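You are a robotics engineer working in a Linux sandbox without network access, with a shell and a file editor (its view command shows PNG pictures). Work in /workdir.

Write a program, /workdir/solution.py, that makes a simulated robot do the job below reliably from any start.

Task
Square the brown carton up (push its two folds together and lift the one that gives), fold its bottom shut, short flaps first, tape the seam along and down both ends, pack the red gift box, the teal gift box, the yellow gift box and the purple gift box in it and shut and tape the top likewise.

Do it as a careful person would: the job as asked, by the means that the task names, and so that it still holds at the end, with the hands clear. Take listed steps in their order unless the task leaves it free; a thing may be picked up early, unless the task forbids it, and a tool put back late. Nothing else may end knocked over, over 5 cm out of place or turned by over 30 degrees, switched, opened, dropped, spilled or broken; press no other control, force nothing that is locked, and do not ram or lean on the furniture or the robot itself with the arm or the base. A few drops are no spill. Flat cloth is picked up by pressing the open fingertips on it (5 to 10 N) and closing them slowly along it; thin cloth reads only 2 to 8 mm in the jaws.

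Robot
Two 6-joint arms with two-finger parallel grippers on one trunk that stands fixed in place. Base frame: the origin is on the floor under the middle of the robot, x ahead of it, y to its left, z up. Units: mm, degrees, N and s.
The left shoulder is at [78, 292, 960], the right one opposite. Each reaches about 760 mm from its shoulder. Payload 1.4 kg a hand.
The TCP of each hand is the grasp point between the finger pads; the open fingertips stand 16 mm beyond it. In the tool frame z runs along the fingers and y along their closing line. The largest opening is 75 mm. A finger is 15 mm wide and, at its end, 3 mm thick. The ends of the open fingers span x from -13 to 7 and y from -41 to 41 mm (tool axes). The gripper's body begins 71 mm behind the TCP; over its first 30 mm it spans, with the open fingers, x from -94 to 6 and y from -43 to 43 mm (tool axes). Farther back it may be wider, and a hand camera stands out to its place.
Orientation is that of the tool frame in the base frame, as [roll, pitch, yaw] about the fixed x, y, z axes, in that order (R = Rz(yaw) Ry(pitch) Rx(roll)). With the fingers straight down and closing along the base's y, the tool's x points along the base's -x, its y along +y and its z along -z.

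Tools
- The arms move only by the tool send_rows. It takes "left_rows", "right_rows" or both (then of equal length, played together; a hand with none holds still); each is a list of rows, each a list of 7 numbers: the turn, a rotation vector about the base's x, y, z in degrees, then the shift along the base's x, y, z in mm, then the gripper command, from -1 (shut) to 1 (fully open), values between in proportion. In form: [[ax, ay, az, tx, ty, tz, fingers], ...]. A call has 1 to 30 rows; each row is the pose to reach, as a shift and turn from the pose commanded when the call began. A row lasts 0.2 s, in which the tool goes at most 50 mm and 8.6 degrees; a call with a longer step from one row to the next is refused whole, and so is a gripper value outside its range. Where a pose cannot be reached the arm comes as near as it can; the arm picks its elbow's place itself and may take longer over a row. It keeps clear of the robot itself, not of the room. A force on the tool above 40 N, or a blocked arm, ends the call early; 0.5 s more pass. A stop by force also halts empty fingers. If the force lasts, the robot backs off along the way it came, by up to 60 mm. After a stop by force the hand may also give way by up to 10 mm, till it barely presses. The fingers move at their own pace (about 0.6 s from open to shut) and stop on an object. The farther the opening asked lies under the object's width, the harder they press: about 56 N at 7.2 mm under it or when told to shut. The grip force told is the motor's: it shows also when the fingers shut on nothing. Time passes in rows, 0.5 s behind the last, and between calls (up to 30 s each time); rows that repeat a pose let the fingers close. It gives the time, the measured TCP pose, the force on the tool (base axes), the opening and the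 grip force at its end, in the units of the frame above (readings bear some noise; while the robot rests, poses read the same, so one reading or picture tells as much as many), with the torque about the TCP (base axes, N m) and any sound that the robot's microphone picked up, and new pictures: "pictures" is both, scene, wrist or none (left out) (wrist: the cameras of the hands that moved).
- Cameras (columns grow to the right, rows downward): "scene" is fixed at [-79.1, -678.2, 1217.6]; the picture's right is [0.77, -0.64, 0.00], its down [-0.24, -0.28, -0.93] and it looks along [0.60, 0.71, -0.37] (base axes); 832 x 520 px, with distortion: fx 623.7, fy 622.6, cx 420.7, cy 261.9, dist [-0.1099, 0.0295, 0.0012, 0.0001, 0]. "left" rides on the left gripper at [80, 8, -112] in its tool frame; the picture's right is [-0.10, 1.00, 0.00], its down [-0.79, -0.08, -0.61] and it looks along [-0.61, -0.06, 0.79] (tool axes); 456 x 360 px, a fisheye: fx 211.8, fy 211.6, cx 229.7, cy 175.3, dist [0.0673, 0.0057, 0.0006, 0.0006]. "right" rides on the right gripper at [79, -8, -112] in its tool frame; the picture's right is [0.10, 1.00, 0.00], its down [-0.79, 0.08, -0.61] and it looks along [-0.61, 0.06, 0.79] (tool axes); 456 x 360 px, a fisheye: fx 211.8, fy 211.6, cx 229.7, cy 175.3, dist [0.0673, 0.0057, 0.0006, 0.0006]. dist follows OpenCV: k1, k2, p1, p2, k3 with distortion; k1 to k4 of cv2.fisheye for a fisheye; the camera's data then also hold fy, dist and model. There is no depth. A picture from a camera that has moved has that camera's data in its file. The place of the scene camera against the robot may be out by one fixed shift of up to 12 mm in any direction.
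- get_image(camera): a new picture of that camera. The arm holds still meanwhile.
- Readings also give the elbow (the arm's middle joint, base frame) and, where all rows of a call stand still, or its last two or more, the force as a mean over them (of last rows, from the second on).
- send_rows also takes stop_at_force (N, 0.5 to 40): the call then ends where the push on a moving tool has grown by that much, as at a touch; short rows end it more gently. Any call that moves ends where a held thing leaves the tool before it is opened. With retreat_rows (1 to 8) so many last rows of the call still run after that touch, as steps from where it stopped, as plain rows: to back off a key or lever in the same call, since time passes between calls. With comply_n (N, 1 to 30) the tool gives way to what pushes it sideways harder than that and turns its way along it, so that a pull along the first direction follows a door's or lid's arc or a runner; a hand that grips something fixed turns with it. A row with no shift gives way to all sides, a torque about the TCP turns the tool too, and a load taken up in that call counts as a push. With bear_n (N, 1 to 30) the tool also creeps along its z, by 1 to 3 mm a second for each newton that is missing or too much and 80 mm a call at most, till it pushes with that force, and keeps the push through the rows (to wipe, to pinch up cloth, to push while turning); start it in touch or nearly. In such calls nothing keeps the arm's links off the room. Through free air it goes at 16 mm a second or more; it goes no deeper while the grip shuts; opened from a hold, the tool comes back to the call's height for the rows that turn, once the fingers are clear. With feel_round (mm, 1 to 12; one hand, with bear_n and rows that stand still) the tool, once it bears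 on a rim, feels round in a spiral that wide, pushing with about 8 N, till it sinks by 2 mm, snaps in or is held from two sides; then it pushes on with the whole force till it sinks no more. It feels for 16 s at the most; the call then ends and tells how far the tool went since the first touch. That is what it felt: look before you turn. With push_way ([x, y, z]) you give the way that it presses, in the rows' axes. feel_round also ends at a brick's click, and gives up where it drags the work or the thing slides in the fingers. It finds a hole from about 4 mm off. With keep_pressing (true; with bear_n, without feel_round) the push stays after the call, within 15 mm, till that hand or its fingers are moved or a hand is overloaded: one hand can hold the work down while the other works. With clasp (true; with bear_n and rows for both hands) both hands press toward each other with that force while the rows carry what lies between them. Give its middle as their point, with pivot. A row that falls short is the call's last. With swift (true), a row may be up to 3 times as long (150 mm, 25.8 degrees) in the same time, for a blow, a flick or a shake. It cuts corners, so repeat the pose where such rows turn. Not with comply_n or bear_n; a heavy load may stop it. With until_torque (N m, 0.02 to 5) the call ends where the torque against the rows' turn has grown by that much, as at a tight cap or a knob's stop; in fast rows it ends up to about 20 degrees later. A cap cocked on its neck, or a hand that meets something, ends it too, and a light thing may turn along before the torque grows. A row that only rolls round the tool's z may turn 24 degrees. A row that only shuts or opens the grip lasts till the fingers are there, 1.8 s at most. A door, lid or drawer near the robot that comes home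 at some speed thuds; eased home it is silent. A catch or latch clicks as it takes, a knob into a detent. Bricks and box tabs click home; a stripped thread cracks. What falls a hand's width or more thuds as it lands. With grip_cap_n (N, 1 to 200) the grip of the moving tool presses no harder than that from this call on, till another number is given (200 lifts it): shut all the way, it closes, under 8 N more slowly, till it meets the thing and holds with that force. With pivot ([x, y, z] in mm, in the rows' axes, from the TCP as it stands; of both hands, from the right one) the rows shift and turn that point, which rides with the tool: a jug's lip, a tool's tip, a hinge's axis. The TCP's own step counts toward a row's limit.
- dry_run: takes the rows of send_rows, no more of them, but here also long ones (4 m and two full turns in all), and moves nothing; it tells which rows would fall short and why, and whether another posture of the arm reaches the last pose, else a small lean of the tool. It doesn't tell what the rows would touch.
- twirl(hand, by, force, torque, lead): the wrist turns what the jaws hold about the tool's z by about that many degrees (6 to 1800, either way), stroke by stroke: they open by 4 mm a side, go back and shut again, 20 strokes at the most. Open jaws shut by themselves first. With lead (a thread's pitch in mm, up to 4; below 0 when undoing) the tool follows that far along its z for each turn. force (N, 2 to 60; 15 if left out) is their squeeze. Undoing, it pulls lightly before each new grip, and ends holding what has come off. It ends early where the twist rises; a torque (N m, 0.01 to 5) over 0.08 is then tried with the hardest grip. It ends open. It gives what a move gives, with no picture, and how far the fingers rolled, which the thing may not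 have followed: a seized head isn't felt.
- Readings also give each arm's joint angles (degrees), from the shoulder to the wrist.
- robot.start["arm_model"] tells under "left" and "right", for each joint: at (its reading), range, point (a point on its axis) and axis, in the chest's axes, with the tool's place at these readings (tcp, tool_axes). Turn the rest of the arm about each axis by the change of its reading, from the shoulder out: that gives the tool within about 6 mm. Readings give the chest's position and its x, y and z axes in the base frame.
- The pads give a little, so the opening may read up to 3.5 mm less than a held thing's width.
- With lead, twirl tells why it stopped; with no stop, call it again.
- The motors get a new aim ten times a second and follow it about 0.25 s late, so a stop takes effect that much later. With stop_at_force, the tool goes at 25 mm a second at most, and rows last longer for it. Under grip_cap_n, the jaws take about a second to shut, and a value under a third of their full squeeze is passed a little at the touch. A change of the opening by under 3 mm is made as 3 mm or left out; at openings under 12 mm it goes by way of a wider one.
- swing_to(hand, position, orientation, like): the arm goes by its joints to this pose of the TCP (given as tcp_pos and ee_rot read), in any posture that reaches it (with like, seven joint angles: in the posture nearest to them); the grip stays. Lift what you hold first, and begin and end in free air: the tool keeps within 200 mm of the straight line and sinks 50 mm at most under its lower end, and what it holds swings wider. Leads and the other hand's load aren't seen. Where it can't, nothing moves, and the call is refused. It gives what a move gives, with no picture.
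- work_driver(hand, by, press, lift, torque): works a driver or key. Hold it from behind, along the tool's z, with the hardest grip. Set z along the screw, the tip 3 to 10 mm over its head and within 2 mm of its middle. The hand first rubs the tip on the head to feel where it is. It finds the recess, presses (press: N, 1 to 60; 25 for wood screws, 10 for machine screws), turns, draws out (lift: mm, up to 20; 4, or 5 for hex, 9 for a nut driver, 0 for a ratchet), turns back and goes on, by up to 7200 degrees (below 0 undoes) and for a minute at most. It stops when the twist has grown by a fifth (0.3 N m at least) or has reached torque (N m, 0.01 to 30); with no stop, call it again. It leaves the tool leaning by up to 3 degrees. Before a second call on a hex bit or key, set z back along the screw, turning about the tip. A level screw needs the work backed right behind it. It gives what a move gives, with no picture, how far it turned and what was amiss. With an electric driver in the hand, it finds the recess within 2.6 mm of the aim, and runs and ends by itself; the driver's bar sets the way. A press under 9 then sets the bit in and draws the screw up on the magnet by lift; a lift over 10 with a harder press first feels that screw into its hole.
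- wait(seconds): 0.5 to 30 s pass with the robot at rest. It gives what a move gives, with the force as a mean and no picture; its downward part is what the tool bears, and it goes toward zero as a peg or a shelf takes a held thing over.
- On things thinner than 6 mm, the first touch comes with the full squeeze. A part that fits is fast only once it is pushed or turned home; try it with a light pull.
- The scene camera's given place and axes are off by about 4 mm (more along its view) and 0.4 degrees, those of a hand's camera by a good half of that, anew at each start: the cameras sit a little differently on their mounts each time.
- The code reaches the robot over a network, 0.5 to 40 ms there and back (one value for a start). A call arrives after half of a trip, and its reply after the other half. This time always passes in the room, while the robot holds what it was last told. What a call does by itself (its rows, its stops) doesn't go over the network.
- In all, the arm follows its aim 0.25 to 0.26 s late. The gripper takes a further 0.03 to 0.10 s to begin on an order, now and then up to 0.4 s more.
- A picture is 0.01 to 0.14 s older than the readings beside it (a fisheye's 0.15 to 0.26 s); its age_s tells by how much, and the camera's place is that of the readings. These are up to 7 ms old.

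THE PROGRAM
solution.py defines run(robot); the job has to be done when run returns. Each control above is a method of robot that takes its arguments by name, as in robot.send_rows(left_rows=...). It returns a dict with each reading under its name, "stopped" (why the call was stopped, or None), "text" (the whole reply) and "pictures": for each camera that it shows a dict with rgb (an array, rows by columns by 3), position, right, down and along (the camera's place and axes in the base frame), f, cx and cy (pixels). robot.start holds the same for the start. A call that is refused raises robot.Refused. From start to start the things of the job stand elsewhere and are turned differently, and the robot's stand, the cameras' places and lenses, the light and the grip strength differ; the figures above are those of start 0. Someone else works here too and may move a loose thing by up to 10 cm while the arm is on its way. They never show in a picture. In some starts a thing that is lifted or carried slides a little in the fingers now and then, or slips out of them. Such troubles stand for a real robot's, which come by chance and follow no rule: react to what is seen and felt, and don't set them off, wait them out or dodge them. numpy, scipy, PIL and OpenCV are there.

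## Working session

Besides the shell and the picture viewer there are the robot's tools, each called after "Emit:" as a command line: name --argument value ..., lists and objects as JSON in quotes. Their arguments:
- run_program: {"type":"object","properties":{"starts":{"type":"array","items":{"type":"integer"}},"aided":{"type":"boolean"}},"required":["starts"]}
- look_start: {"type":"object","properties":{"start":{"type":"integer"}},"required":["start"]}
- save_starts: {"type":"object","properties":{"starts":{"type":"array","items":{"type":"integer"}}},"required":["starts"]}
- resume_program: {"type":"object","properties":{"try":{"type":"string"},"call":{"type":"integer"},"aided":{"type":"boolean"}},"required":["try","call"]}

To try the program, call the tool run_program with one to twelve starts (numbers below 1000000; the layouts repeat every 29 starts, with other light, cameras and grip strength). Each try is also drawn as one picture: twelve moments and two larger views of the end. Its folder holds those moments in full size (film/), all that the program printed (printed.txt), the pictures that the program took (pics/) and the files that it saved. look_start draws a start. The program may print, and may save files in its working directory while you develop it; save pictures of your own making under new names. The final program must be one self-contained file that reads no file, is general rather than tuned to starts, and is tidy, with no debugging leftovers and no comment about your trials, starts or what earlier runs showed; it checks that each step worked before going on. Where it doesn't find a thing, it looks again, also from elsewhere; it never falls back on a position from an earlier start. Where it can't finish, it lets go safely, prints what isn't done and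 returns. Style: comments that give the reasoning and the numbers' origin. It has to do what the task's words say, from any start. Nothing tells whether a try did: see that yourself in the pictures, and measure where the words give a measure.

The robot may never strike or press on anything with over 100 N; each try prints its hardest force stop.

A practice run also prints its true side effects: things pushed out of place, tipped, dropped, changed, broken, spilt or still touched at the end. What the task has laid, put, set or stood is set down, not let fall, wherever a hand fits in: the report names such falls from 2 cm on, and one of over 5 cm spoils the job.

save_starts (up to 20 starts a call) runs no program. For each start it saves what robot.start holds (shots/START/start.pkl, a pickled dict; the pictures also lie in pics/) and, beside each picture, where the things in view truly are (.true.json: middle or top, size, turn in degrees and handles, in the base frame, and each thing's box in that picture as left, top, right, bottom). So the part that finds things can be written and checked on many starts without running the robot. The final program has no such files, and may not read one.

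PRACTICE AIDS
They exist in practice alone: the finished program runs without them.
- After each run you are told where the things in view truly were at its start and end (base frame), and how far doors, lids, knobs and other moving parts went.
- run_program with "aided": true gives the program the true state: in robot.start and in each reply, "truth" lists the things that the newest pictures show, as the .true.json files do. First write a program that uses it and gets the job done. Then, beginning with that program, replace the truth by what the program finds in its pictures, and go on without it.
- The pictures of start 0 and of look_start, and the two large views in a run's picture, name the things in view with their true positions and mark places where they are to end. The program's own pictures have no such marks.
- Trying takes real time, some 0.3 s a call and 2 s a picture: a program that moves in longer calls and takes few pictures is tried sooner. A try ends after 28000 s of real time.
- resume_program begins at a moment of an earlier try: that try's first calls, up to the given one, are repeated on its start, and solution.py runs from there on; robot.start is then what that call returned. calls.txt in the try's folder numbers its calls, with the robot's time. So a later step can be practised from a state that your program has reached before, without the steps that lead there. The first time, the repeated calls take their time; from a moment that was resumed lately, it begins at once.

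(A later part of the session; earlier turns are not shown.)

```bash
cd /workdir && cat src/b_motion.py src/c_things.py
```

```text
# ---------------------------------------------------------------- moving the arms

# Where a hand is to be: its tool point `point` at `at`, turned as R, with the jaws `opening` mm
# apart (None: as they are), pushing with `force`.
Way = namedtuple("Way", "at R opening force point", defaults=(None, ZERO, TIP))
ROOM = [Block((700, 0, TABLE - 100), np.eye(3), (1000, 3000, 200)),
        Block((50, 0, 865), np.eye(3), (250, 870, 90)),  # the plate that carries the arms
        Block((400, 530, 1000), np.eye(3), (2000, 200, 2000))]  # the room's left wall
MAX_LAG = 90  # mm: a hand that trails its aim by over 100 mm counts as blocked


def together(moments):
    """[{hand: way}, ...] -> {hand: [way, ...]}"""
    return {h: [m[h] for m in moments] for h in moments[0]}


class Arms:
    """Moves the hands in true coordinates.

    The joints are springs, so a push is made by aiming each joint beyond its place by torque over
    stiffness. What friction and sag leave over is learnt from the readings as the move goes on."""

    def __init__(self, robot):
        self.robot, self.reply = robot, robot.start
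        self.model = {h: Arm(h, tilt=-1.2) for h in SIDE}
        self.nudge = {h: ZERO for h in SIDE}  # true place minus the model's, from a close look in this posture
        self.opening = {h: self.reply[h + "_opening"] for h in SIDE}
        self.held = {h: () for h in SIDE}  # balls in the tool frame
        self.load = {h: (ZERO, 0.0) for h in SIDE}  # centre in the tool frame, weight
        self.heard = []
        self.sent, self.way, self.learnt = {}, {}, {}
        for h in SIDE:
            self.take_stock(h)

    def __getitem__(self, h):
        return self.model[h]

    def reading(self, h):
        R = Rotation.from_euler("xyz", self.reply[h + "_ee_rot"], degrees=True).as_matrix()
        return TOLD[h].inverse(np.array(self.reply[h + "_tcp_pos"]), R)[0]

    def joints(self, h):
        read, way = self.reading(h), self.way[h]
        q = read + self[h].beyond(read, self.torque(h, read, way.point, way.force))
        q[0] -= 0.15 * np.tanh((self.sent[h][0] - read[0]) / 0.2)  # no weight takes up the first joint's play
        return q

    def pose(self, h):
        p, R = self[h].forward(self.joints(h))
        return p + self.nudge[h], R

    def at(self, h):
        p, R = self.pose(h)
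        return p + R @ self.way[h].point

    def width(self, h):
        return self.reply[h + "_opening"]

    def body(self, h, q=None, opening=None):
        return self[h].body(self.joints(h) if q is None else q, self.width(h) if opening is None else opening, self.held[h])

    def solve(self, h, way):
        return self[h].inverse(way.at - way.R @ way.point - self.nudge[h], way.R)

    def take_stock(self, h):
        self.sent[h], self.learnt[h], self.way[h] = self.reading(h), np.zeros(6), Way(ZERO, DOWN)
        self.way[h] = Way(*self.pose(h), point=ZERO)

    def torque(self, h, q, point, force):
        centre, weight = self.load[h]
        return self[h].jacobian(q, point)[:, :3] @ force + self[h].jacobian(q, centre)[:, 2] * weight

    def push(self, h):
        """The force with which the tool point presses, from the joints' lag, weighted by their friction."""
        q, point = self.joints(h), self.way[h].point
        torque = np.radians(self.sent[h] - self.reading(h)) * STIFFNESS - self.torque(h, q, point, ZERO)
        return np.linalg.lstsq(self[h].jacobian(q, point)[:, :3] / STIFFNESS[:, None], torque / STIFFNESS, rcond=None)[0]

    def command(self, h, way):
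        q, margin = self.solve(h, way)
        if margin < -8:
            raise Trouble(f"a place is out of the {h} hand's reach")
        torque = self.torque(h, q, way.point, way.force)
        lag = np.degrees(torque / STIFFNESS)
        lag *= MAX_LAG / max(MAX_LAG, norm(np.radians(lag) @ self[h].jacobian(q, ZERO)[:, :3]) * 1000)
        return np.clip(q - self[h].beyond(q, torque) + lag + self.learnt[h], LOW + 1, HIGH - 1)

    def take(self, reply):
        self.reply = reply
        self.heard.append(str(reply.get("heard", "")))
        self.log()  # DEV

    def play(self, tracks, **options):
        """Send {hand: rows of six joint angles and the opening}."""
        for first in range(0, max(map(len, tracks.values())), 30):
            rows = {}
            for h, track in tracks.items():
                part = track[first:first + 30]
                (p0, R0), (p, R) = TOLD[h].forward(self.sent[h]), TOLD[h].forward(part[:, :6])
                rows[h + "_rows"] = np.c_[rotvec(R @ R0.T), p - p0, np.clip(part[:, 6] / 37.5 - 1, -1, 1)].tolist()
                self.sent[h], self.opening[h] = part[-1, :6], part[-1, 6]
            self.take(self.robot.send_rows(**rows, pictures="none", **options))
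            reason = self.reply["stopped"] or next((key for key in self.reply if "out of reach" in key), None)
            if reason:
                note('CUT', reason, self.reply.get(reason))  # DEV
                self.regain()
                raise Trouble(f"a move was cut short: {reason}")

    def regain(self):
        """Rows count from the robot's own aim, which a stop changes; swing_to sets it to a known one."""
        for h in SIDE:
            self.take_stock(h)
        for h in SIDE:
            p, R = TOLD[h].forward(self.sent[h])
            try:
                self.take(self.robot.swing_to(hand=h, position=p.tolist(), like=np.insert(self.sent[h], 2, 0).tolist(),
                                              orientation=Rotation.from_matrix(R).as_euler("xyz", degrees=True).tolist()))
            except self.robot.Refused:
                continue

    def rows_between(self, h, a, b, pace):
        (p0, R0), (p1, R1) = TOLD[h].forward(a), TOLD[h].forward(b)
        return int(max(norm(p1 - p0) / pace, norm(rotvec(R1 @ R0.T)) / min(pace / 2, 6.5), np.abs(b - a).max() / 9)) + 1

    def go(self, paths, pace=15, learn=0.0, free=None, dwell=1, **options):
        """Straight moves through {hand: way or list of ways}, `pace` mm a row.

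        Afterwards the share `learn` of the miss is added to later aims, except along free[hand],
        the direction in which the thing touched sets the place."""
        paths = {h: [w] if isinstance(w, Way) else w for h, w in paths.items()}
        tracks = {h: [] for h in paths}
        last = {h: self.sent[h] for h in paths}
        for goals in zip(*paths.values()):
            goals = dict(zip(paths, goals))
            count = max(self.rows_between(h, last[h], self.command(h, w), pace) for h, w in goals.items())
            for h, b in goals.items():
                a = self.way[h]
                a = a._replace(at=a.at + a.R @ (b.point - a.point), point=b.point)
                jump, spin = last[h] - self.command(h, a), rotvec(b.R @ a.R.T)
                if b.opening is not None:
                    self.opening[h] = b.opening
                for f in np.arange(1, count + 1) / count:
                    way = b._replace(at=a.at + f * (b.at - a.at), R=turn(f * spin) @ a.R, force=a.force + f * (b.force - a.force))
                    last[h] = self.command(h, way) + (1 - f) * jump
                    tracks[h].append([*last[h], self.opening[h]])
                self.way[h] = b
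        self.play({h: np.array(t + t[-1:] * dwell) for h, t in tracks.items()}, **options)
        for h in paths if learn else ():
            way, normal = self.way[h], (free or {}).get(h, ZERO)
            miss = way.at - self.at(h)
            miss = np.r_[(miss - normal * (miss @ normal)) / 1000, np.radians(rotvec(way.R @ self.pose(h)[1].T))]
            step = np.linalg.solve(self[h].jacobian(self.joints(h), way.point).T, miss)
            self.learnt[h] = np.clip(self.learnt[h] + learn * np.degrees(step), -9, 9)

    def settle(self, paths, within=2.0, **options):
        """Go, and correct until the hands are where they should be."""
        for _ in range(3):
            self.go(paths, learn=0.85, **options)
            paths = {h: self.way[h] for h in paths}
            if max(norm(w.at - self.at(h)) for h, w in paths.items()) < within:
                break

    def relax(self, *hands):
        for h in hands or SIDE:
            self.learnt[h] = np.zeros(6)

    def wait(self, seconds):
        self.take(self.robot.wait(seconds=seconds))

    def route(self, h, a, b, opening, blocks, other):
        """A path in joint space by two random via points: (cost, least room, its joints)."""
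        rng, f = np.random.default_rng(0), np.linspace(0, 1, 9)[1:, None]

        def judge(vias):
            knots = np.concatenate([np.broadcast_to(a, vias[:, :1].shape), vias, np.broadcast_to(b, vias[:, :1].shape)], 1)
            q = (knots[:, :-1, None] + f * np.diff(knots, axis=1)[:, :, None]).reshape(len(vias), -1, 6)
            balls = self.body(h, q, opening)
            room = np.minimum(clearance(balls, blocks), gap(balls, other) - 10)
            stride = np.abs(np.diff(knots, axis=1) * [1, 1, 1, 0.6, 0.6, 0.5]).max(-1)
            cost = ((shortfall(room, 30) / 60 + shortfall(room, 8) + 1) * np.repeat(stride + 3, 8, 1)).sum(1)
            k = cost.argmin()
            return cost[k], room[k].min(), vias[k], knots[k], room[k]

        straight = a + np.outer([1 / 3, 2 / 3], b - a)
        raised = [np.array([a, b]) + [0, -lift, 0, 0, 0, 0] for lift in (6, 12, 20, 30)]
        best = judge(straight[None])
        if best[1] < 25:
            best = judge(np.clip([straight, *raised], LOW + 4, HIGH - 4))
            for spread in (16, 12, 8, 6, 4, 25, 12, 6):
                if spread == 25 and best[1] > 8:
                    break
                noise = rng.normal(0, spread, (40, 2, 6)) * (np.arange(40) > 0)[:, None, None]
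                best = judge(np.clip(best[2] + noise, LOW + 4, HIGH - 4))
        return best[0], best[1] - min(max(best[4][-1], 0), self.room(h, a, opening, blocks, other), 6), best[3]

    def room(self, h, q, opening, blocks, other):
        balls = self.body(h, q, opening)
        return min(clearance(balls, blocks), gap(balls, other) - 10)

    def travel(self, goals, blocks, pace=42):
        """Free moves to {hand: way} that keep clear of the blocks and of the other arm."""
        self.relax(*goals)
        self.nudge.update(dict.fromkeys(goals, ZERO))
        start = {h: self.joints(h) for h in SIDE}
        end = {h: np.clip(self.solve(h, w)[0], LOW + 2, HIGH - 2) for h, w in goals.items()}
        wide = {h: max(self.width(h), w.opening or 0) for h, w in goals.items()}
        plans = []
        for order in {tuple(goals), tuple(goals)[::-1]} if len(goals) > 1 else [tuple(goals)]:
            now, plan = dict(start), {}
            for h in order:
                plan[h] = self.route(h, start[h], end[h], wide[h], blocks, self.body(OTHER[h], now[OTHER[h]]))
                now[h] = end[h]
            plans.append(plan)
        plan = min(plans, key=lambda p: (sum(r[0] for r in p.values()), tuple(p)))
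        note('travel', {h: (round(r[0]), round(r[1])) for h, r in plan.items()})  # DEV
        if min(r[1] for r in plan.values()) < -4:
            raise Trouble("no free way for the hands")
        tracks = {}
        for h, (_, _, knots) in plan.items():
            self.way[h] = goals[h]
            knots = [self.sent[h]] + [self.command(h, Way(*self[h].forward(q), point=ZERO)) for q in (*knots[1:3], end[h])]
            legs = [np.linspace(a, b, self.rows_along(h, a, b, pace) + 1)[1:] for a, b in zip(knots, knots[1:])]
            opening = self.opening[h] if goals[h].opening is None else goals[h].opening
            tracks[h] = np.vstack(legs + [knots[-1]])
            tracks[h] = np.c_[tracks[h], np.full(len(tracks[h]), opening)]
        if len(tracks) == 2:  # both at once where that keeps them apart too
            count = max(map(len, tracks.values()))
            both = {h: t[np.minimum(np.arange(count), len(t) - 1)] for h, t in tracks.items()}
            apart = gap(*(self.body(h, t[:, :6] + self[h].offset.value, wide[h]) for h, t in both.items()))
            if apart.min() > min(40, apart[0] - 1, apart[-1] - 1):
                return self.play(both)
        for h, track in tracks.items():
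            self.play({h: track})

    def rows_along(self, h, a, b, pace):
        p, R = TOLD[h].forward(np.linspace(a, b, 9))
        spin = norm(rotvec(R[1:] @ np.swapaxes(R[:-1], 1, 2))).max()
        return int(8 * max(norm(np.diff(p, axis=0)).max() / pace, spin / min(pace / 4, 8))) + 1
# ---------------------------------------------------------------- the things of the job

SHORT, LONG = 0, 1
BOARD = 3.5  # thickness of the carton's card
FLAP = 76.4  # from hinge to edge
INSIDE = (150, 220)  # length of the short and the long walls
HALF_HEIGHT = (46.7, 50.7)  # the long walls are taller, so that their flaps lie on the short ones
FLAT = 2.1  # corner angle of the flat carton: the card's thickness keeps it from 0
SIDES = [(SHORT, -1), (SHORT, 1), (LONG, -1), (LONG, 1)]


class Carton:
    """The carton as a hinged model.

    U runs along the seam, to the right; A points to the end that is worked on; N = A x U points
    away from the robot when it stands, and up when it lies. `corner` is 90 when it is square.
    `flaps` and `under` are the fold angles, in the order of SIDES, at that end and the other."""

    def __init__(self, centre, U, A=Z, corner=90.0, flaps=(0,) * 4, under=(0,) * 4):
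        self.centre, self.U, self.A, self.N = np.array(centre, float), U, A, np.cross(A, U)
        self.corner, self.flaps, self.under = corner, flaps, under
        self.axes = np.array([U, self.N, A]).T
        self.yaw, self.upright, self.sealed = heading(U), A[2] > 0.5, under[0] > 45

    @classmethod
    def standing(cls, x, y, yaw, corner=90.0, sealed=False, flaps=(0,) * 4):
        """On its upright flaps, or on its sealed bottom."""
        height = HALF_HEIGHT[LONG] + (BOARD / 2 if sealed else FLAP)
        return cls((x, y, TABLE + height), yawed(yaw)[:, 0], Z, corner, flaps, (90 * sealed,) * 4)

    @classmethod
    def lying(cls, x, y, yaw, corner=90.0, sealed=False):
        """On a long wall, whose middle is at x, y, with the end to work on toward the robot."""
        U, ahead, _ = yawed(yaw).T
        centre = np.array([x, y, TABLE + BOARD]) + INSIDE[SHORT] / 2 * (U * cosd(corner) + Z * sind(corner))
        return cls(centre, U, -ahead, corner, under=(90 * sealed,) * 4)

    def but(self, **changes):
        return Carton(**{key: changes.get(key, getattr(self, key)) for key in ("centre", "U", "A", "corner", "flaps", "under")})

    def pose(self):
        x, y, _ = self.centre if self.upright else self.wall(LONG, -1)[0]
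        return x, y, self.yaw, self.corner, *self.flaps

    def posed(self, x, y, yaw, corner, *flaps):
        return (Carton.standing if self.upright else Carton.lying)(x, y, yaw, corner, self.sealed).but(flaps=flaps)

    def looseness(self):
        """By how much the corner and the flaps may be off."""
        return (0,) * 5 if self.corner < 10 else (1.5 if self.sealed else 12, *[10 if 10 < f < 80 else 5 for f in self.flaps])

    def point(self, u, n, a):
        """a counts from the short flaps' hinges."""
        return self.centre + self.axes @ [u, n, a + HALF_HEIGHT[SHORT]]

    def local(self, p):
        return (p - self.point(0, 0, 0)) @ self.axes

    def wall(self, kind, sign):
        """Its middle, its direction and its outward normal."""
        slant = self.U * cosd(self.corner) + self.N * sind(self.corner)
        along, across = (slant, self.U * INSIDE[LONG]) if kind == SHORT else (self.U, slant * INSIDE[SHORT])
        out = sign * unit(across - along * (across @ along))
        return self.centre + sign * across / 2 + out * BOARD / 2, along, out

    def flap(self, kind, sign, fold, end=1):
        """The middle of its hinge, its direction from there, and the normal of its outer face."""
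        middle, _, out = self.wall(kind, sign)
        A = end * self.A
        return middle + A * HALF_HEIGHT[kind], A * cosd(fold) - out * sind(fold), out * cosd(fold) + A * sind(fold)

    def panels(self):
        """{(end, kind, sign): Block}; end 0 is the wall."""
        panels = {}
        for k, (kind, sign) in enumerate(SIDES):
            middle, along, out = self.wall(kind, sign)
            panels[0, kind, sign] = Block(middle, np.array([along, self.A, out]).T, (INSIDE[kind], 2 * HALF_HEIGHT[kind], BOARD))
            for end, folds in ((1, self.flaps), (-1, self.under)):
                hinge, outward, normal = self.flap(kind, sign, folds[k], end)
                panels[end, kind, sign] = Block(hinge + outward * FLAP / 2, np.array([along, outward, normal]).T, (INSIDE[kind] - 6, FLAP, BOARD))
        return panels

    def blocks(self, *but_for):
        return [block for key, block in self.panels().items() if key not in but_for]

    def faces(self):
        """The blocks as pictures show them: when it lies flat, its dark rims are lost in their shadows."""
        return [Block(b.centre + 1.25 * Z, b.axes, 2 * b.half - [0, 1, 2.5]) if self.corner < 10 else b for b in self.blocks()]

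    def hull(self):
        """One block round the walls and what is below them."""
        top = self.point(0, 0, 6)
        size = (227 + 150 * abs(cosd(self.corner)), 150 * sind(self.corner) + 7, top[2] - TABLE)
        return Block((*top[:2], (top[2] + TABLE) / 2), self.axes, size)


GIFTS = ("red", "teal", "yellow", "purple")
GIFT = np.array([54, 54, 76.0])
ON_BOARD = TABLE + 8

# A thing that stands level: the middle of its foot, and its yaw.
Place = namedtuple("Place", "foot yaw")


def gift_block(gift):
    return Block(gift.foot + Z * GIFT[2] / 2, yawed(gift.yaw), GIFT)


# The tape gun in its own frame: the origin is the roller's middle, x runs from the handle to the
# nose, y from the roller's side to the roll's. It lies with z up.
ROLL = np.array([-104.5, 57.5, 0])  # middle of the roll of tape, whose radius is 55
ROLLER = 12.5  # radius
GUN_CENTRE, GUN_WEIGHT = np.array([-121, 50, 0.0]), 4.4
GUN_BALLS = np.array([(x, 33, 0, 20) for x in (-281, -251, -221, -191)] + [(-6, 8, z, 20) for z in (-15, 15)]
                     + [(*(ROLL + 28 * yawed(a)[:, 0]), 36) for a in range(0, 360, 60)], float)


def gun_frame(gun):
    """Origin and axes of a lying gun, whose Place is that of its roll."""
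    axes = yawed(gun.yaw)
    return gun.foot + Z * 29 - axes @ ROLL, axes


def gun_blocks(gun):
    origin, axes = gun_frame(gun)
    return ([Block(origin + axes @ [-232, 33, 0], axes, (126, 22, 36)), Block(origin + axes @ [-16, 10, 0], axes, (60, 50, 58))]
            + [Block(origin + axes @ ROLL, axes @ yawed(a), (102, 43, 58)) for a in (0, 45, 90, 135)])
```

```bash
cd /workdir && sed -n 1,330p src/f_steps.py
```

```text
# ---------------------------------------------------------------- the job

WORK_YAW = -52.0

# The right hand while it lifts the fold, in the flat carton's frame: the pad of its outer finger is the ramp.
RAMP_POINT = np.array([0, -37.5, 16])
RAMP_START, RAMP_END = frame((-0.65, 0.2, -1), -Y), frame((-0.68, 0.21, -0.7), np.array([-0.14, -0.98, -0.15]))
FLAT_RIM = [(u, v, 0) for u in np.linspace(-113, 263, 9) for v in np.linspace(-127, 127, 7) if abs(u - 75) > 180 or abs(v) > 120]

# Ways to pinch a flap, in its frame (along the hinge, normal, toward the edge).
PINCHES = np.array([frame((sind(a), 0, -cosd(a)), s * X) for a in range(-60, 61, 5) for s in (1, -1)])
PINCH_AT = 57  # from the hinge: the pads lie wholly on the flap

RIDGE_TIPS = np.array([(x, y, 16.0) for x in (-8, 7) for y in (-3, 3)])
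RIDGES = unit(np.array([(x, y, -20) for x in (-33, 7) for y in (-11, 11)]) - RIDGE_TIPS)
RAMP_REACH = 24


def ridge_slopes(R, inward):
    """Slopes of the shut fingers' four long edges, seen along the flap's edge."""
    ridges = RIDGES @ np.swapaxes(R, -1, -2)
    return np.degrees(np.arctan2(ridges[..., 2], ridges @ inward))


def ramp_place(box, sign, u, slope, fold, up):
    """Where the fingertip is while the sloping fingers lie on a long flap's edge."""
    hinge, outward, normal = box.flap(LONG, sign, fold)
    slope = min(slope, 90 - fold)
    down = RAMP_REACH * (sign * box.N * cosd(slope) - Z * sind(slope))
    return hinge + box.U * u + outward * FLAP + normal * BOARD / 2 + down + Z * up + sign * box.N * 0.6 * min(up, 25)


def gun_grip(lean, side, x):
    """The hand on the gun's handle, in the gun's frame; side 1 has its camera toward the nose."""
    return np.array([x, 33, -6.0]), frame((sind(lean), 0, -cosd(lean)), side * X)


WORKING_GRIP = gun_grip(12, 1, -188)
ON_WALL, ON_TOP = 113.5 + ROLLER, 5.8 + ROLLER  # the roller's middle when it touches the carton


def on_gun(gun, grip):
    origin, axes = gun_frame(gun)
    return Way(origin + axes @ grip[0], axes @ grip[1], point=ZERO)


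# The gifts go into the left end, so that the right flap can be bent in past square beside them.
# (u, n, and the way in which the gift is tilted: the fingers thicken upward and must miss the flaps)
SLOTS = [(-76, 40, (0, -14)), (-4, 40, (0, -14)), (-75, -38, (14, 0)), (-1, -38, (0, 0))]
GIFT_GRIP = GIFT[2] - 10  # the TCP over the gift's foot
GIFT_BALLS = np.array([(0, 0, z, 38) for z in (30, 46)], float)
OVER_GIFTS = 95
LEANS = range(-24, 49, 6)  # about the closing line, toward the camera


def gift_pose(gift, up=0):
    return gift.foot + up * Z, yawed(gift.yaw)


def slot_path(box, slot):
    """Poses of a gift from over the rim down to the floor.

    It enters nearer to the middle, and tilted toward the robot: so high, the hand can't point down."""
    u, n, tilt = slot
    tilt, entry = box.axes @ [*tilt, 0], -18 * box.N
    edge, up = tilt / max(norm(tilt), 1) * GIFT[0] / 2, Z * GIFT[2] / 2
    centre = box.point(u, n, -2 * HALF_HEIGHT[SHORT] + BOARD / 2) + edge + turn(np.cross(Z, tilt)) @ (up - edge)
    inward = box.axes @ [12 * (u < -50), -12 * np.sign(n), 0]
    turns = [turn(np.cross(Z, between(tilt, entry, f))) for f in (1, 0.55, 0.2, 0, 0)]
    return [(centre + height * Z + share * inward - T @ up, T @ box.axes) for T, height, share in zip(turns, (205, 140, 95, 55, 0), (1, 1, 0.3, 0, 0))]


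def on_gift(pose, grip, opening=None):
    foot, axes = pose
    return Way(foot + axes[:, 2] * GIFT_GRIP, axes @ grip, opening, point=ZERO)


def gift_grips(arm, poses, blocks, opening=75, leans=LEANS):
    """Ranking of the grips, in the gift's frame, that can follow its poses."""
    stops = [Stop(foot + axes[:, 2] * GIFT_GRIP, axes, blocks) for foot, axes in poses]
    return merged({lean: arm.rank(stops, lambda G: np.full(len(G), abs(lean) / 12), among=yawed(np.arange(4) * 90) @ DOWN @ about(1, -lean),
                              point=ZERO, opening=opening) for lean in leans})


def flap_frame(box, sign, u, fold):
    hinge, outward, _ = box.flap(LONG, sign, fold)
    return hinge + box.U * u + outward * PINCH_AT, np.array([box.U, np.cross(outward, box.U), outward]).T


class Job:
    def __init__(self, robot):
        self.arms = Arms(robot)
        self.eyes = Eyes(robot, self.arms)
        self.box = None
        self.filled = []

    def around(self):
        return ROOM + self.eyes.blocks()

    def travel(self, pace=42, **goals):
        self.arms.travel(goals, self.around() + self.box.blocks(), pace)

    def approach(self, pace=42, **goals):
        """Travel to the carton, and make sure from there that it is where the hands expect it."""
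        self.travel(pace, **goals)
        self.eyes.sight(list(goals), self.box)

    def look(self, *otherwise):
        """With both hands out of the way, see where the carton has got to."""
        self.travel(**PARK)
        self.box = self.eyes.look(self.box, *otherwise)

    def spot(self, length, width, yaw, wish, room=12, overhang=15):
        """The free place nearest to `wish` for a footprint of this size."""
        x, y = np.meshgrid(np.arange(330, 640, 5.0), np.arange(-330, 20, 5.0))
        centres = np.c_[x.ravel(), y.ravel(), np.full(x.size, TABLE + 4)]
        k = np.linspace(-0.5, 0.5, 9)
        rim = np.array([(a * length, b * width, 0) for a in k for b in k if max(abs(a), abs(b)) == 0.5]) @ yawed(yaw).T
        points = centres[:, None] + rim
        free = clearance(np.concatenate([points, np.zeros(points.shape[:2] + (1,))], -1), self.eyes.footprints())
        cost = norm(centres[:, :2] - wish) + 5 * shortfall(free, room) + 2 * shortfall(points[..., 0].min(1), self.eyes.edge - overhang)
        note('spot', centres[cost.argmin()], free[cost.argmin()])  # DEV
        return centres[cost.argmin(), :2]

    def work_spot(self):
        """The tape gun pushes the carton some way along its seam, so room is left at its left end."""
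        U = yawed(WORK_YAW)[:2, 0]
        return self.spot(227 + 24, 157, WORK_YAW, np.array([455, -140]) - 12 * U) + 12 * U

    # -------- squaring

    def lie_cost(self, x, y, yaw):
        """How badly a place suits for squaring, for arrays of places of the flat carton: 0 is good."""
        axes, origin = yawed(yaw), np.stack([x, y, np.full_like(x, TABLE + BOARD)], -1)
        spots = lambda points: origin[:, None] + np.array(points, float) @ np.swapaxes(axes, 1, 2)
        room = lambda points, blocks: clearance(np.pad(spots(points), ((0, 0), (0, 0), (0, 1))), blocks)
        arm, R = self.arms["right"], axes @ RAMP_START
        q, margin = arm.inverse(spots([(268, -35, 0)])[:, 0] - R @ RAMP_POINT, R)
        cost = shortfall(margin, 12) + shortfall(clearance(arm.body(q, 75)[:, TIPS:], self.around()[1:]), 14)
        cost += shortfall(spots([(0, -125, 0)])[:, 0, 0], 322)  # nearer, the left hand meets the robot's plate
        cost += 3 * shortfall(room(FLAT_RIM + [(280, v, 0) for v in (-50, -20)], self.eyes.footprints()), 8)
        cost += shortfall(room([(-110, v, 70) for v in range(-120, 121, 20)], self.eyes.gift_blocks()), 45) / 8
        return cost + shortfall(spots([(u, -127, 0) for u in (0, 260)])[..., 0].min(1), self.eyes.edge + 5) / 4

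    def shift_flat(self):
        """Slide the flat carton to where both hands can work on it; returns False if it lies there."""
        arms, flat = self.arms, self.box
        origin = flat.wall(LONG, -1)[0]
        x, y, yaw = (v.ravel() for v in np.meshgrid(np.arange(440, 561, 10.0), np.arange(-210, -29, 10.0), np.arange(-108, -73, 4.0)))
        x, y, yaw = np.r_[origin[0], x], np.r_[origin[1], y], np.r_[flat.yaw, yaw]
        bad = self.lie_cost(x, y, yaw)
        k = np.argmin(bad + (np.hypot(x - x[0], y - y[0]) + 2 * abs(yaw - yaw[0])) / 8)
        note('lie', bad[0], bad[k], x[k], y[k], yaw[k])  # DEV
        if bad[0] < bad[k] + 40:
            return False
        # The open fingertips press on the middle: their pads hold better than the table does.
        ends = [np.array([x[i], y[i], TABLE + 2 * BOARD]) + yawed(yaw[i]) @ [75, 0, 0] for i in (0, k)]
        spin = yawed(yaw[k] - yaw[0])
        stops = [Stop(p + z * Z, T, self.around()) for p, T in zip(ends, (np.eye(3), spin)) for z in (0, 40)]
        R = arms["right"].rank(stops, lambda G: 0 * G[..., 0, 0], among=yawed(np.arange(0, 360, 10)) @ DOWN, opening=75).R[0]
        self.approach(right=Way(ends[0] + 45 * Z, R, 75))
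        arms.settle({"right": Way(ends[0] + 12 * Z, R)})
        arms.go({"right": [Way(ends[0], R, force=-f * Z) for f in (2, 8)]}, pace=6)
        pull = 2.5 * unit(ends[1] - ends[0])
        arms.go({"right": [Way(ends[0], R, force=pull - 8 * Z), Way(ends[1], spin @ R, force=pull - 8 * Z)]}, pace=8, learn=0.8, free={"right": Z})
        arms.go({"right": Way(ends[1], spin @ R, force=pull - 8 * Z)}, pace=8)
        arms.relax()
        arms.go({"right": [Way(arms.at("right"), spin @ R), Way(ends[1] + 50 * Z, spin @ R)]}, pace=12)
        self.box = Carton.lying(x[k], y[k], yaw[k], FLAT)
        return True

    def open_up(self):
        """Press the lower layer down by its ledge and lift the right fold."""
        arms, flat = self.arms, self.box
        U, V = flat.U, -flat.A
        axes, origin = np.array([U, V, Z]).T, flat.wall(LONG, -1)[0] + Z * BOARD / 2
        at = lambda u, v, z: origin + axes @ [u, v, z]
        reach = lambda c: np.array([(*at(-110 + r * cosd(c), v, r * sind(c)), 4) for r in range(30, 151, 20) for v in range(-120, 121, 30)])
        widest = max([c for c in range(90, 121, 2) if clearance(reach(c), self.eyes.gift_blocks()) > 12] + [90])
        sweep = Block(at(40, 0, 85), axes, (540, 254, 130))
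        pin = arms["left"].choose([Stop(at(0, v, z), blocks=self.around() + [sweep]) for v, z in ((-125, 0), (-140, 45))],
                     lambda G: angle(G[..., 2], axes @ [0.1, 0.75, -0.8]) ** 2 / 50 + angle(G[..., 0], -U) ** 2 / 600, want=8)

        def ramp(u, z, force=ZERO):
            return Way(at(u, -35, z), axes @ RAMP_START, 75, force, RAMP_POINT)

        def lift(corner, force=1.5):
            R = axes @ turn(rotvec(RAMP_END @ RAMP_START.T) * np.clip((corner - 15) / 45, 0, 1)) @ RAMP_START
            return ramp(110 + 142 * cosd(corner), 142 * sind(corner) - 4 * cosd(corner), force * (Z * cosd(corner) - U * sind(corner)))._replace(R=R)

        self.approach(left=Way(at(0, -142, 60), pin, 0), right=ramp(272, 70))
        arms.settle({"left": Way(at(0, -140, 22), pin), "right": ramp(272, 40)})
        arms.settle({"left": Way(at(0, -140, 6.5), pin), "right": ramp(272, 4)}, pace=10)
        arms.go({"left": Way(at(0, -119, 6.5), pin), "right": ramp(272, -2.5)}, pace=4)
        arms.go({"left": [Way(at(0, -119, 0), pin, force=-f * Z) for f in (3, 9)]}, pace=5)
        arms.go({"right": ramp(252, -3.5, -3 * U)}, pace=4)
        arms.go({"right": [lift(c) for c in (0, 10, 20, 30)]}, pace=8)
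        self.eyes.peek()  # DEV
        arms.go({"right": [lift(c) for c in np.linspace(40, widest + 3, 9)]}, pace=12)
        arms.wait(9)  # a crease keeps more of its bend when it is held
        self.eyes.peek()  # DEV
        arms.go({"right": [lift(c, 0) for c in np.linspace(widest, 45, 7)]}, pace=15)
        arms.go({"left": [Way(at(0, -125, 0), pin), Way(at(0, -160, 45), pin)],
                 "right": [lift(45, 0), lift(45, 0)._replace(at=at(255, -45, 150))]}, pace=15)
        self.box = Carton.lying(*origin[:2], flat.yaw, 0.55 * widest)

    def stand_up(self, sealed):
        """Pinch the upper flap of the lying carton and turn it onto its far end, at the work place.

        The hand cannot lie level so near the robot: it comes down at the pitch `first`, and turns
        less than the carton does. The flap's crease takes up the difference."""
        arms, box = self.arms, self.box
        goal = Carton.standing(*self.work_spot(), WORK_YAW, box.corner, sealed)
        depth, half = goal.centre[2] - TABLE, box.centre[2] - TABLE
        steepest, free = 76, 66  # from `free` on, the carton stands on its far edge and drops onto its end

        def held(t, u, first):
            f = min(t / free, 1)
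            U, ahead, _ = yawed(between(box.yaw, goal.yaw, ease(f))).T
            edge = between(box.centre - box.A * depth - Z * half, goal.centre - goal.N * half - Z * depth, ease(f))
            lift = 10 * np.sqrt(abs(np.sin(np.pi * f))) - 3 * (t > free)
            centre = edge + turn(-U * t) @ (Z * half - ahead * depth) + Z * lift
            return flap_frame(box.but(centre=centre, U=U, A=turn(-U * t) @ -ahead), 1, u, t - between(first, steepest, f))

        def around_edge(u, first):
            """Where the open jaws have the flap, which is still level, between them."""
            p, F = held(0, u, first)
            return flap_frame(box, 1, u, 0)[0] + (FLAP - PINCH_AT) * (box.A - F[:, 2]) + 17 * np.tan(np.radians(first)) * unit(Z - F[:, 2] * F[2, 2])

        options = []
        for u, first in ((u, first) for u in (-50, -25, 0, 25) for first in (18, 26, 35)):
            frames = [held(t, u, first) for t in (0, 20, 40, 60, 75, 90)]
            stops = [Stop(p, F @ frames[0][1].T, self.around()) for p, F in frames]
            stops += [Stop(around_edge(u, first) + d * frames[0][1][:, 2], np.eye(3), self.around() + box.blocks((1, LONG, 1))) for d in (0, 50)]
            stops += [stops[5]._replace(at=stops[5].at + z * Z, blocks=goal.blocks((1, LONG, 1))) for z in (0, 50)]
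            best = arms["right"].rank(stops, lambda G: (G[..., 2] @ box.U) ** 2 * 6, among=frames[0][1] @ PINCHES, point=ZERO, opening=46)
            balance = u + 75 * cosd(box.corner)  # how far the pinch is from above the carton's middle
            options.append((best.cost[0] + abs(balance) / 15 + first / 8, best.room[0], u, first, frames[0][1].T @ best.R[0]))
        cost, room, u, first, grip = min(options, key=lambda o: o[0])
        note('stand', cost, room, u, first, grip.round(2).tolist())  # DEV
        if room < -3:
            raise Trouble("no way to turn the carton up")

        def way(t):
            p, F = held(t, u, first)
            return Way(p, F @ grip, point=ZERO)

        inside = way(0)._replace(at=around_edge(u, first), opening=46)
        before = inside._replace(at=inside.at - 50 * inside.R[:, 2])
        self.approach(right=before._replace(at=before.at + 15 * Z))
        arms.settle({"right": before})
        arms.go({"right": inside}, pace=10, learn=0.5)
        self.eyes.peek()  # DEV
        self.pinch({"right": way(0)})
        self.eyes.peek()  # DEV
        for start, end in ((0, 30), (30, free), (free, 90)):
            arms.go({"right": [way(t) for t in np.linspace(start, end, 6)[1:]]}, pace=14)
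            self.eyes.peek()  # DEV
        done = way(90)._replace(at=between(way(90).at, flap_frame(goal, 1, u, 0)[0], 0.6), opening=44)
        arms.go({"right": done}, dwell=3)
        arms.relax()
        arms.go({"right": done._replace(at=done.at + 55 * Z)})
        self.box = goal

    def pinch(self, ways):
        self.arms.go({h: w._replace(opening=0) for h, w in ways.items()}, dwell=6, grip_cap_n=25)
        note('pinch', [self.arms.width(h) for h in ways])  # DEV

    def pull_square(self, widest=135, hold=10):
        """Pinch both long flaps and pull the corners past square, since the creases spring back."""
        arms, box = self.arms, self.box
        x, y = self.work_spot()
        goal = Carton.standing(x, y, WORK_YAW)
        state = lambda f, corner: box.but(centre=between(box.centre, goal.centre, f), U=yawed(between(box.yaw, goal.yaw, f))[:, 0], corner=corner)
        states = [state(0, box.corner), state(1, 90), state(1, widest)]
        grips, rankings = {"left": (1, -70), "right": (-1, 70)}, {}
        for h, (sign, u) in grips.items():
            frames = [flap_frame(b, sign, u, 0) for b in states]
            stops = [Stop(p + z * Z, F @ frames[0][1].T, self.around() + b.blocks((1, LONG, sign)), [b.panels()[1, LONG, sign]])
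                     for b, (p, F) in zip(states, frames) for z in (0, 50)]
            rankings[h] = arms[h].rank(stops, lambda G: (G[..., 2] @ box.U) ** 2 * 4, among=frames[0][1] @ PINCHES, point=ZERO, opening=30, want=10)
        chosen, _ = choose_both(**rankings)

        def ways(b, up=0, opening=None, pull=0):
            frames = {h: flap_frame(b, *grips[h], 0) for h in SIDE}
            line = unit(frames["right"][0] - frames["left"][0])
            return {h: Way(p + up * Z, F @ box.axes.T @ chosen[h], opening, SIDE[h] * pull * line, ZERO) for h, (p, F) in frames.items()}

        self.approach(**ways(box, 75, 45))
        arms.settle(ways(box, 48))
        arms.go(ways(box), pace=10, learn=0.5)
        self.pinch(ways(box))
        self.eyes.peek()  # DEV
        corners = np.linspace(box.corner, widest, 9)
        arms.go(together([ways(state(min(k / 4, 1), c), pull=min(k, 3)) for k, c in enumerate(corners)]), pace=12)
        self.eyes.peek()  # DEV
        arms.go(ways(state(1, widest), pull=6))
        arms.wait(hold)
        self.eyes.peek()  # DEV
        arms.go(together([ways(state(1, c)) for c in np.linspace(widest, 90, 5)]), pace=15, learn=0.7)
        arms.go(ways(goal))
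        self.eyes.peek()  # DEV
        arms.go(ways(goal, opening=40), dwell=3)
        arms.relax()
        arms.go(ways(goal, 55))
        self.box = goal

    # -------- folding

    def fold_short(self, folds):
        """Push both short flaps in with the shut fingertips, by {hand: angle}; returns their ways."""
        arms, box = self.arms, self.box
        lean = {"left": 0.12, "right": 0}  # share of the flap's turn that the hand follows

        def place(h, fold, n, out):
            hinge, outward, normal = box.flap(SHORT, SIDE[h], fold)
            return hinge + 44 * outward + out * normal + n * box.N, turn(-box.N * SIDE[h] * fold * lean[h]), normal

        def ranking(h, n):
            s, stops = SIDE[h], []
            for share, out, up in ((0, 32, 0), (0.3, 4, 0), (0.7, 4, 0), (1.02, 4, 0)):
                p, T, _ = place(h, share * folds[h], n, out)
                flap = box.but(flaps=(share * folds[h],) * 2 + (0, 0)).panels()[1, SHORT, s]
                stops.append(Stop(p + up * Z, T, self.around() + box.blocks((1, SHORT, -1), (1, SHORT, 1)), [flap]))
            return arms[h].rank(stops, lambda G: angle(G[..., 2], -Z - 0.4 * s * box.U) ** 2 / 200 + abs(n) / 10, keep=600, want=14)

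        chosen, aside = choose_both(**{h: merged({n: ranking(h, n) for n in (-30, -15, 0, 15)}) for h in SIDE})

        def ways(share, out=4, up=0, effort=1):
            result = {}
```

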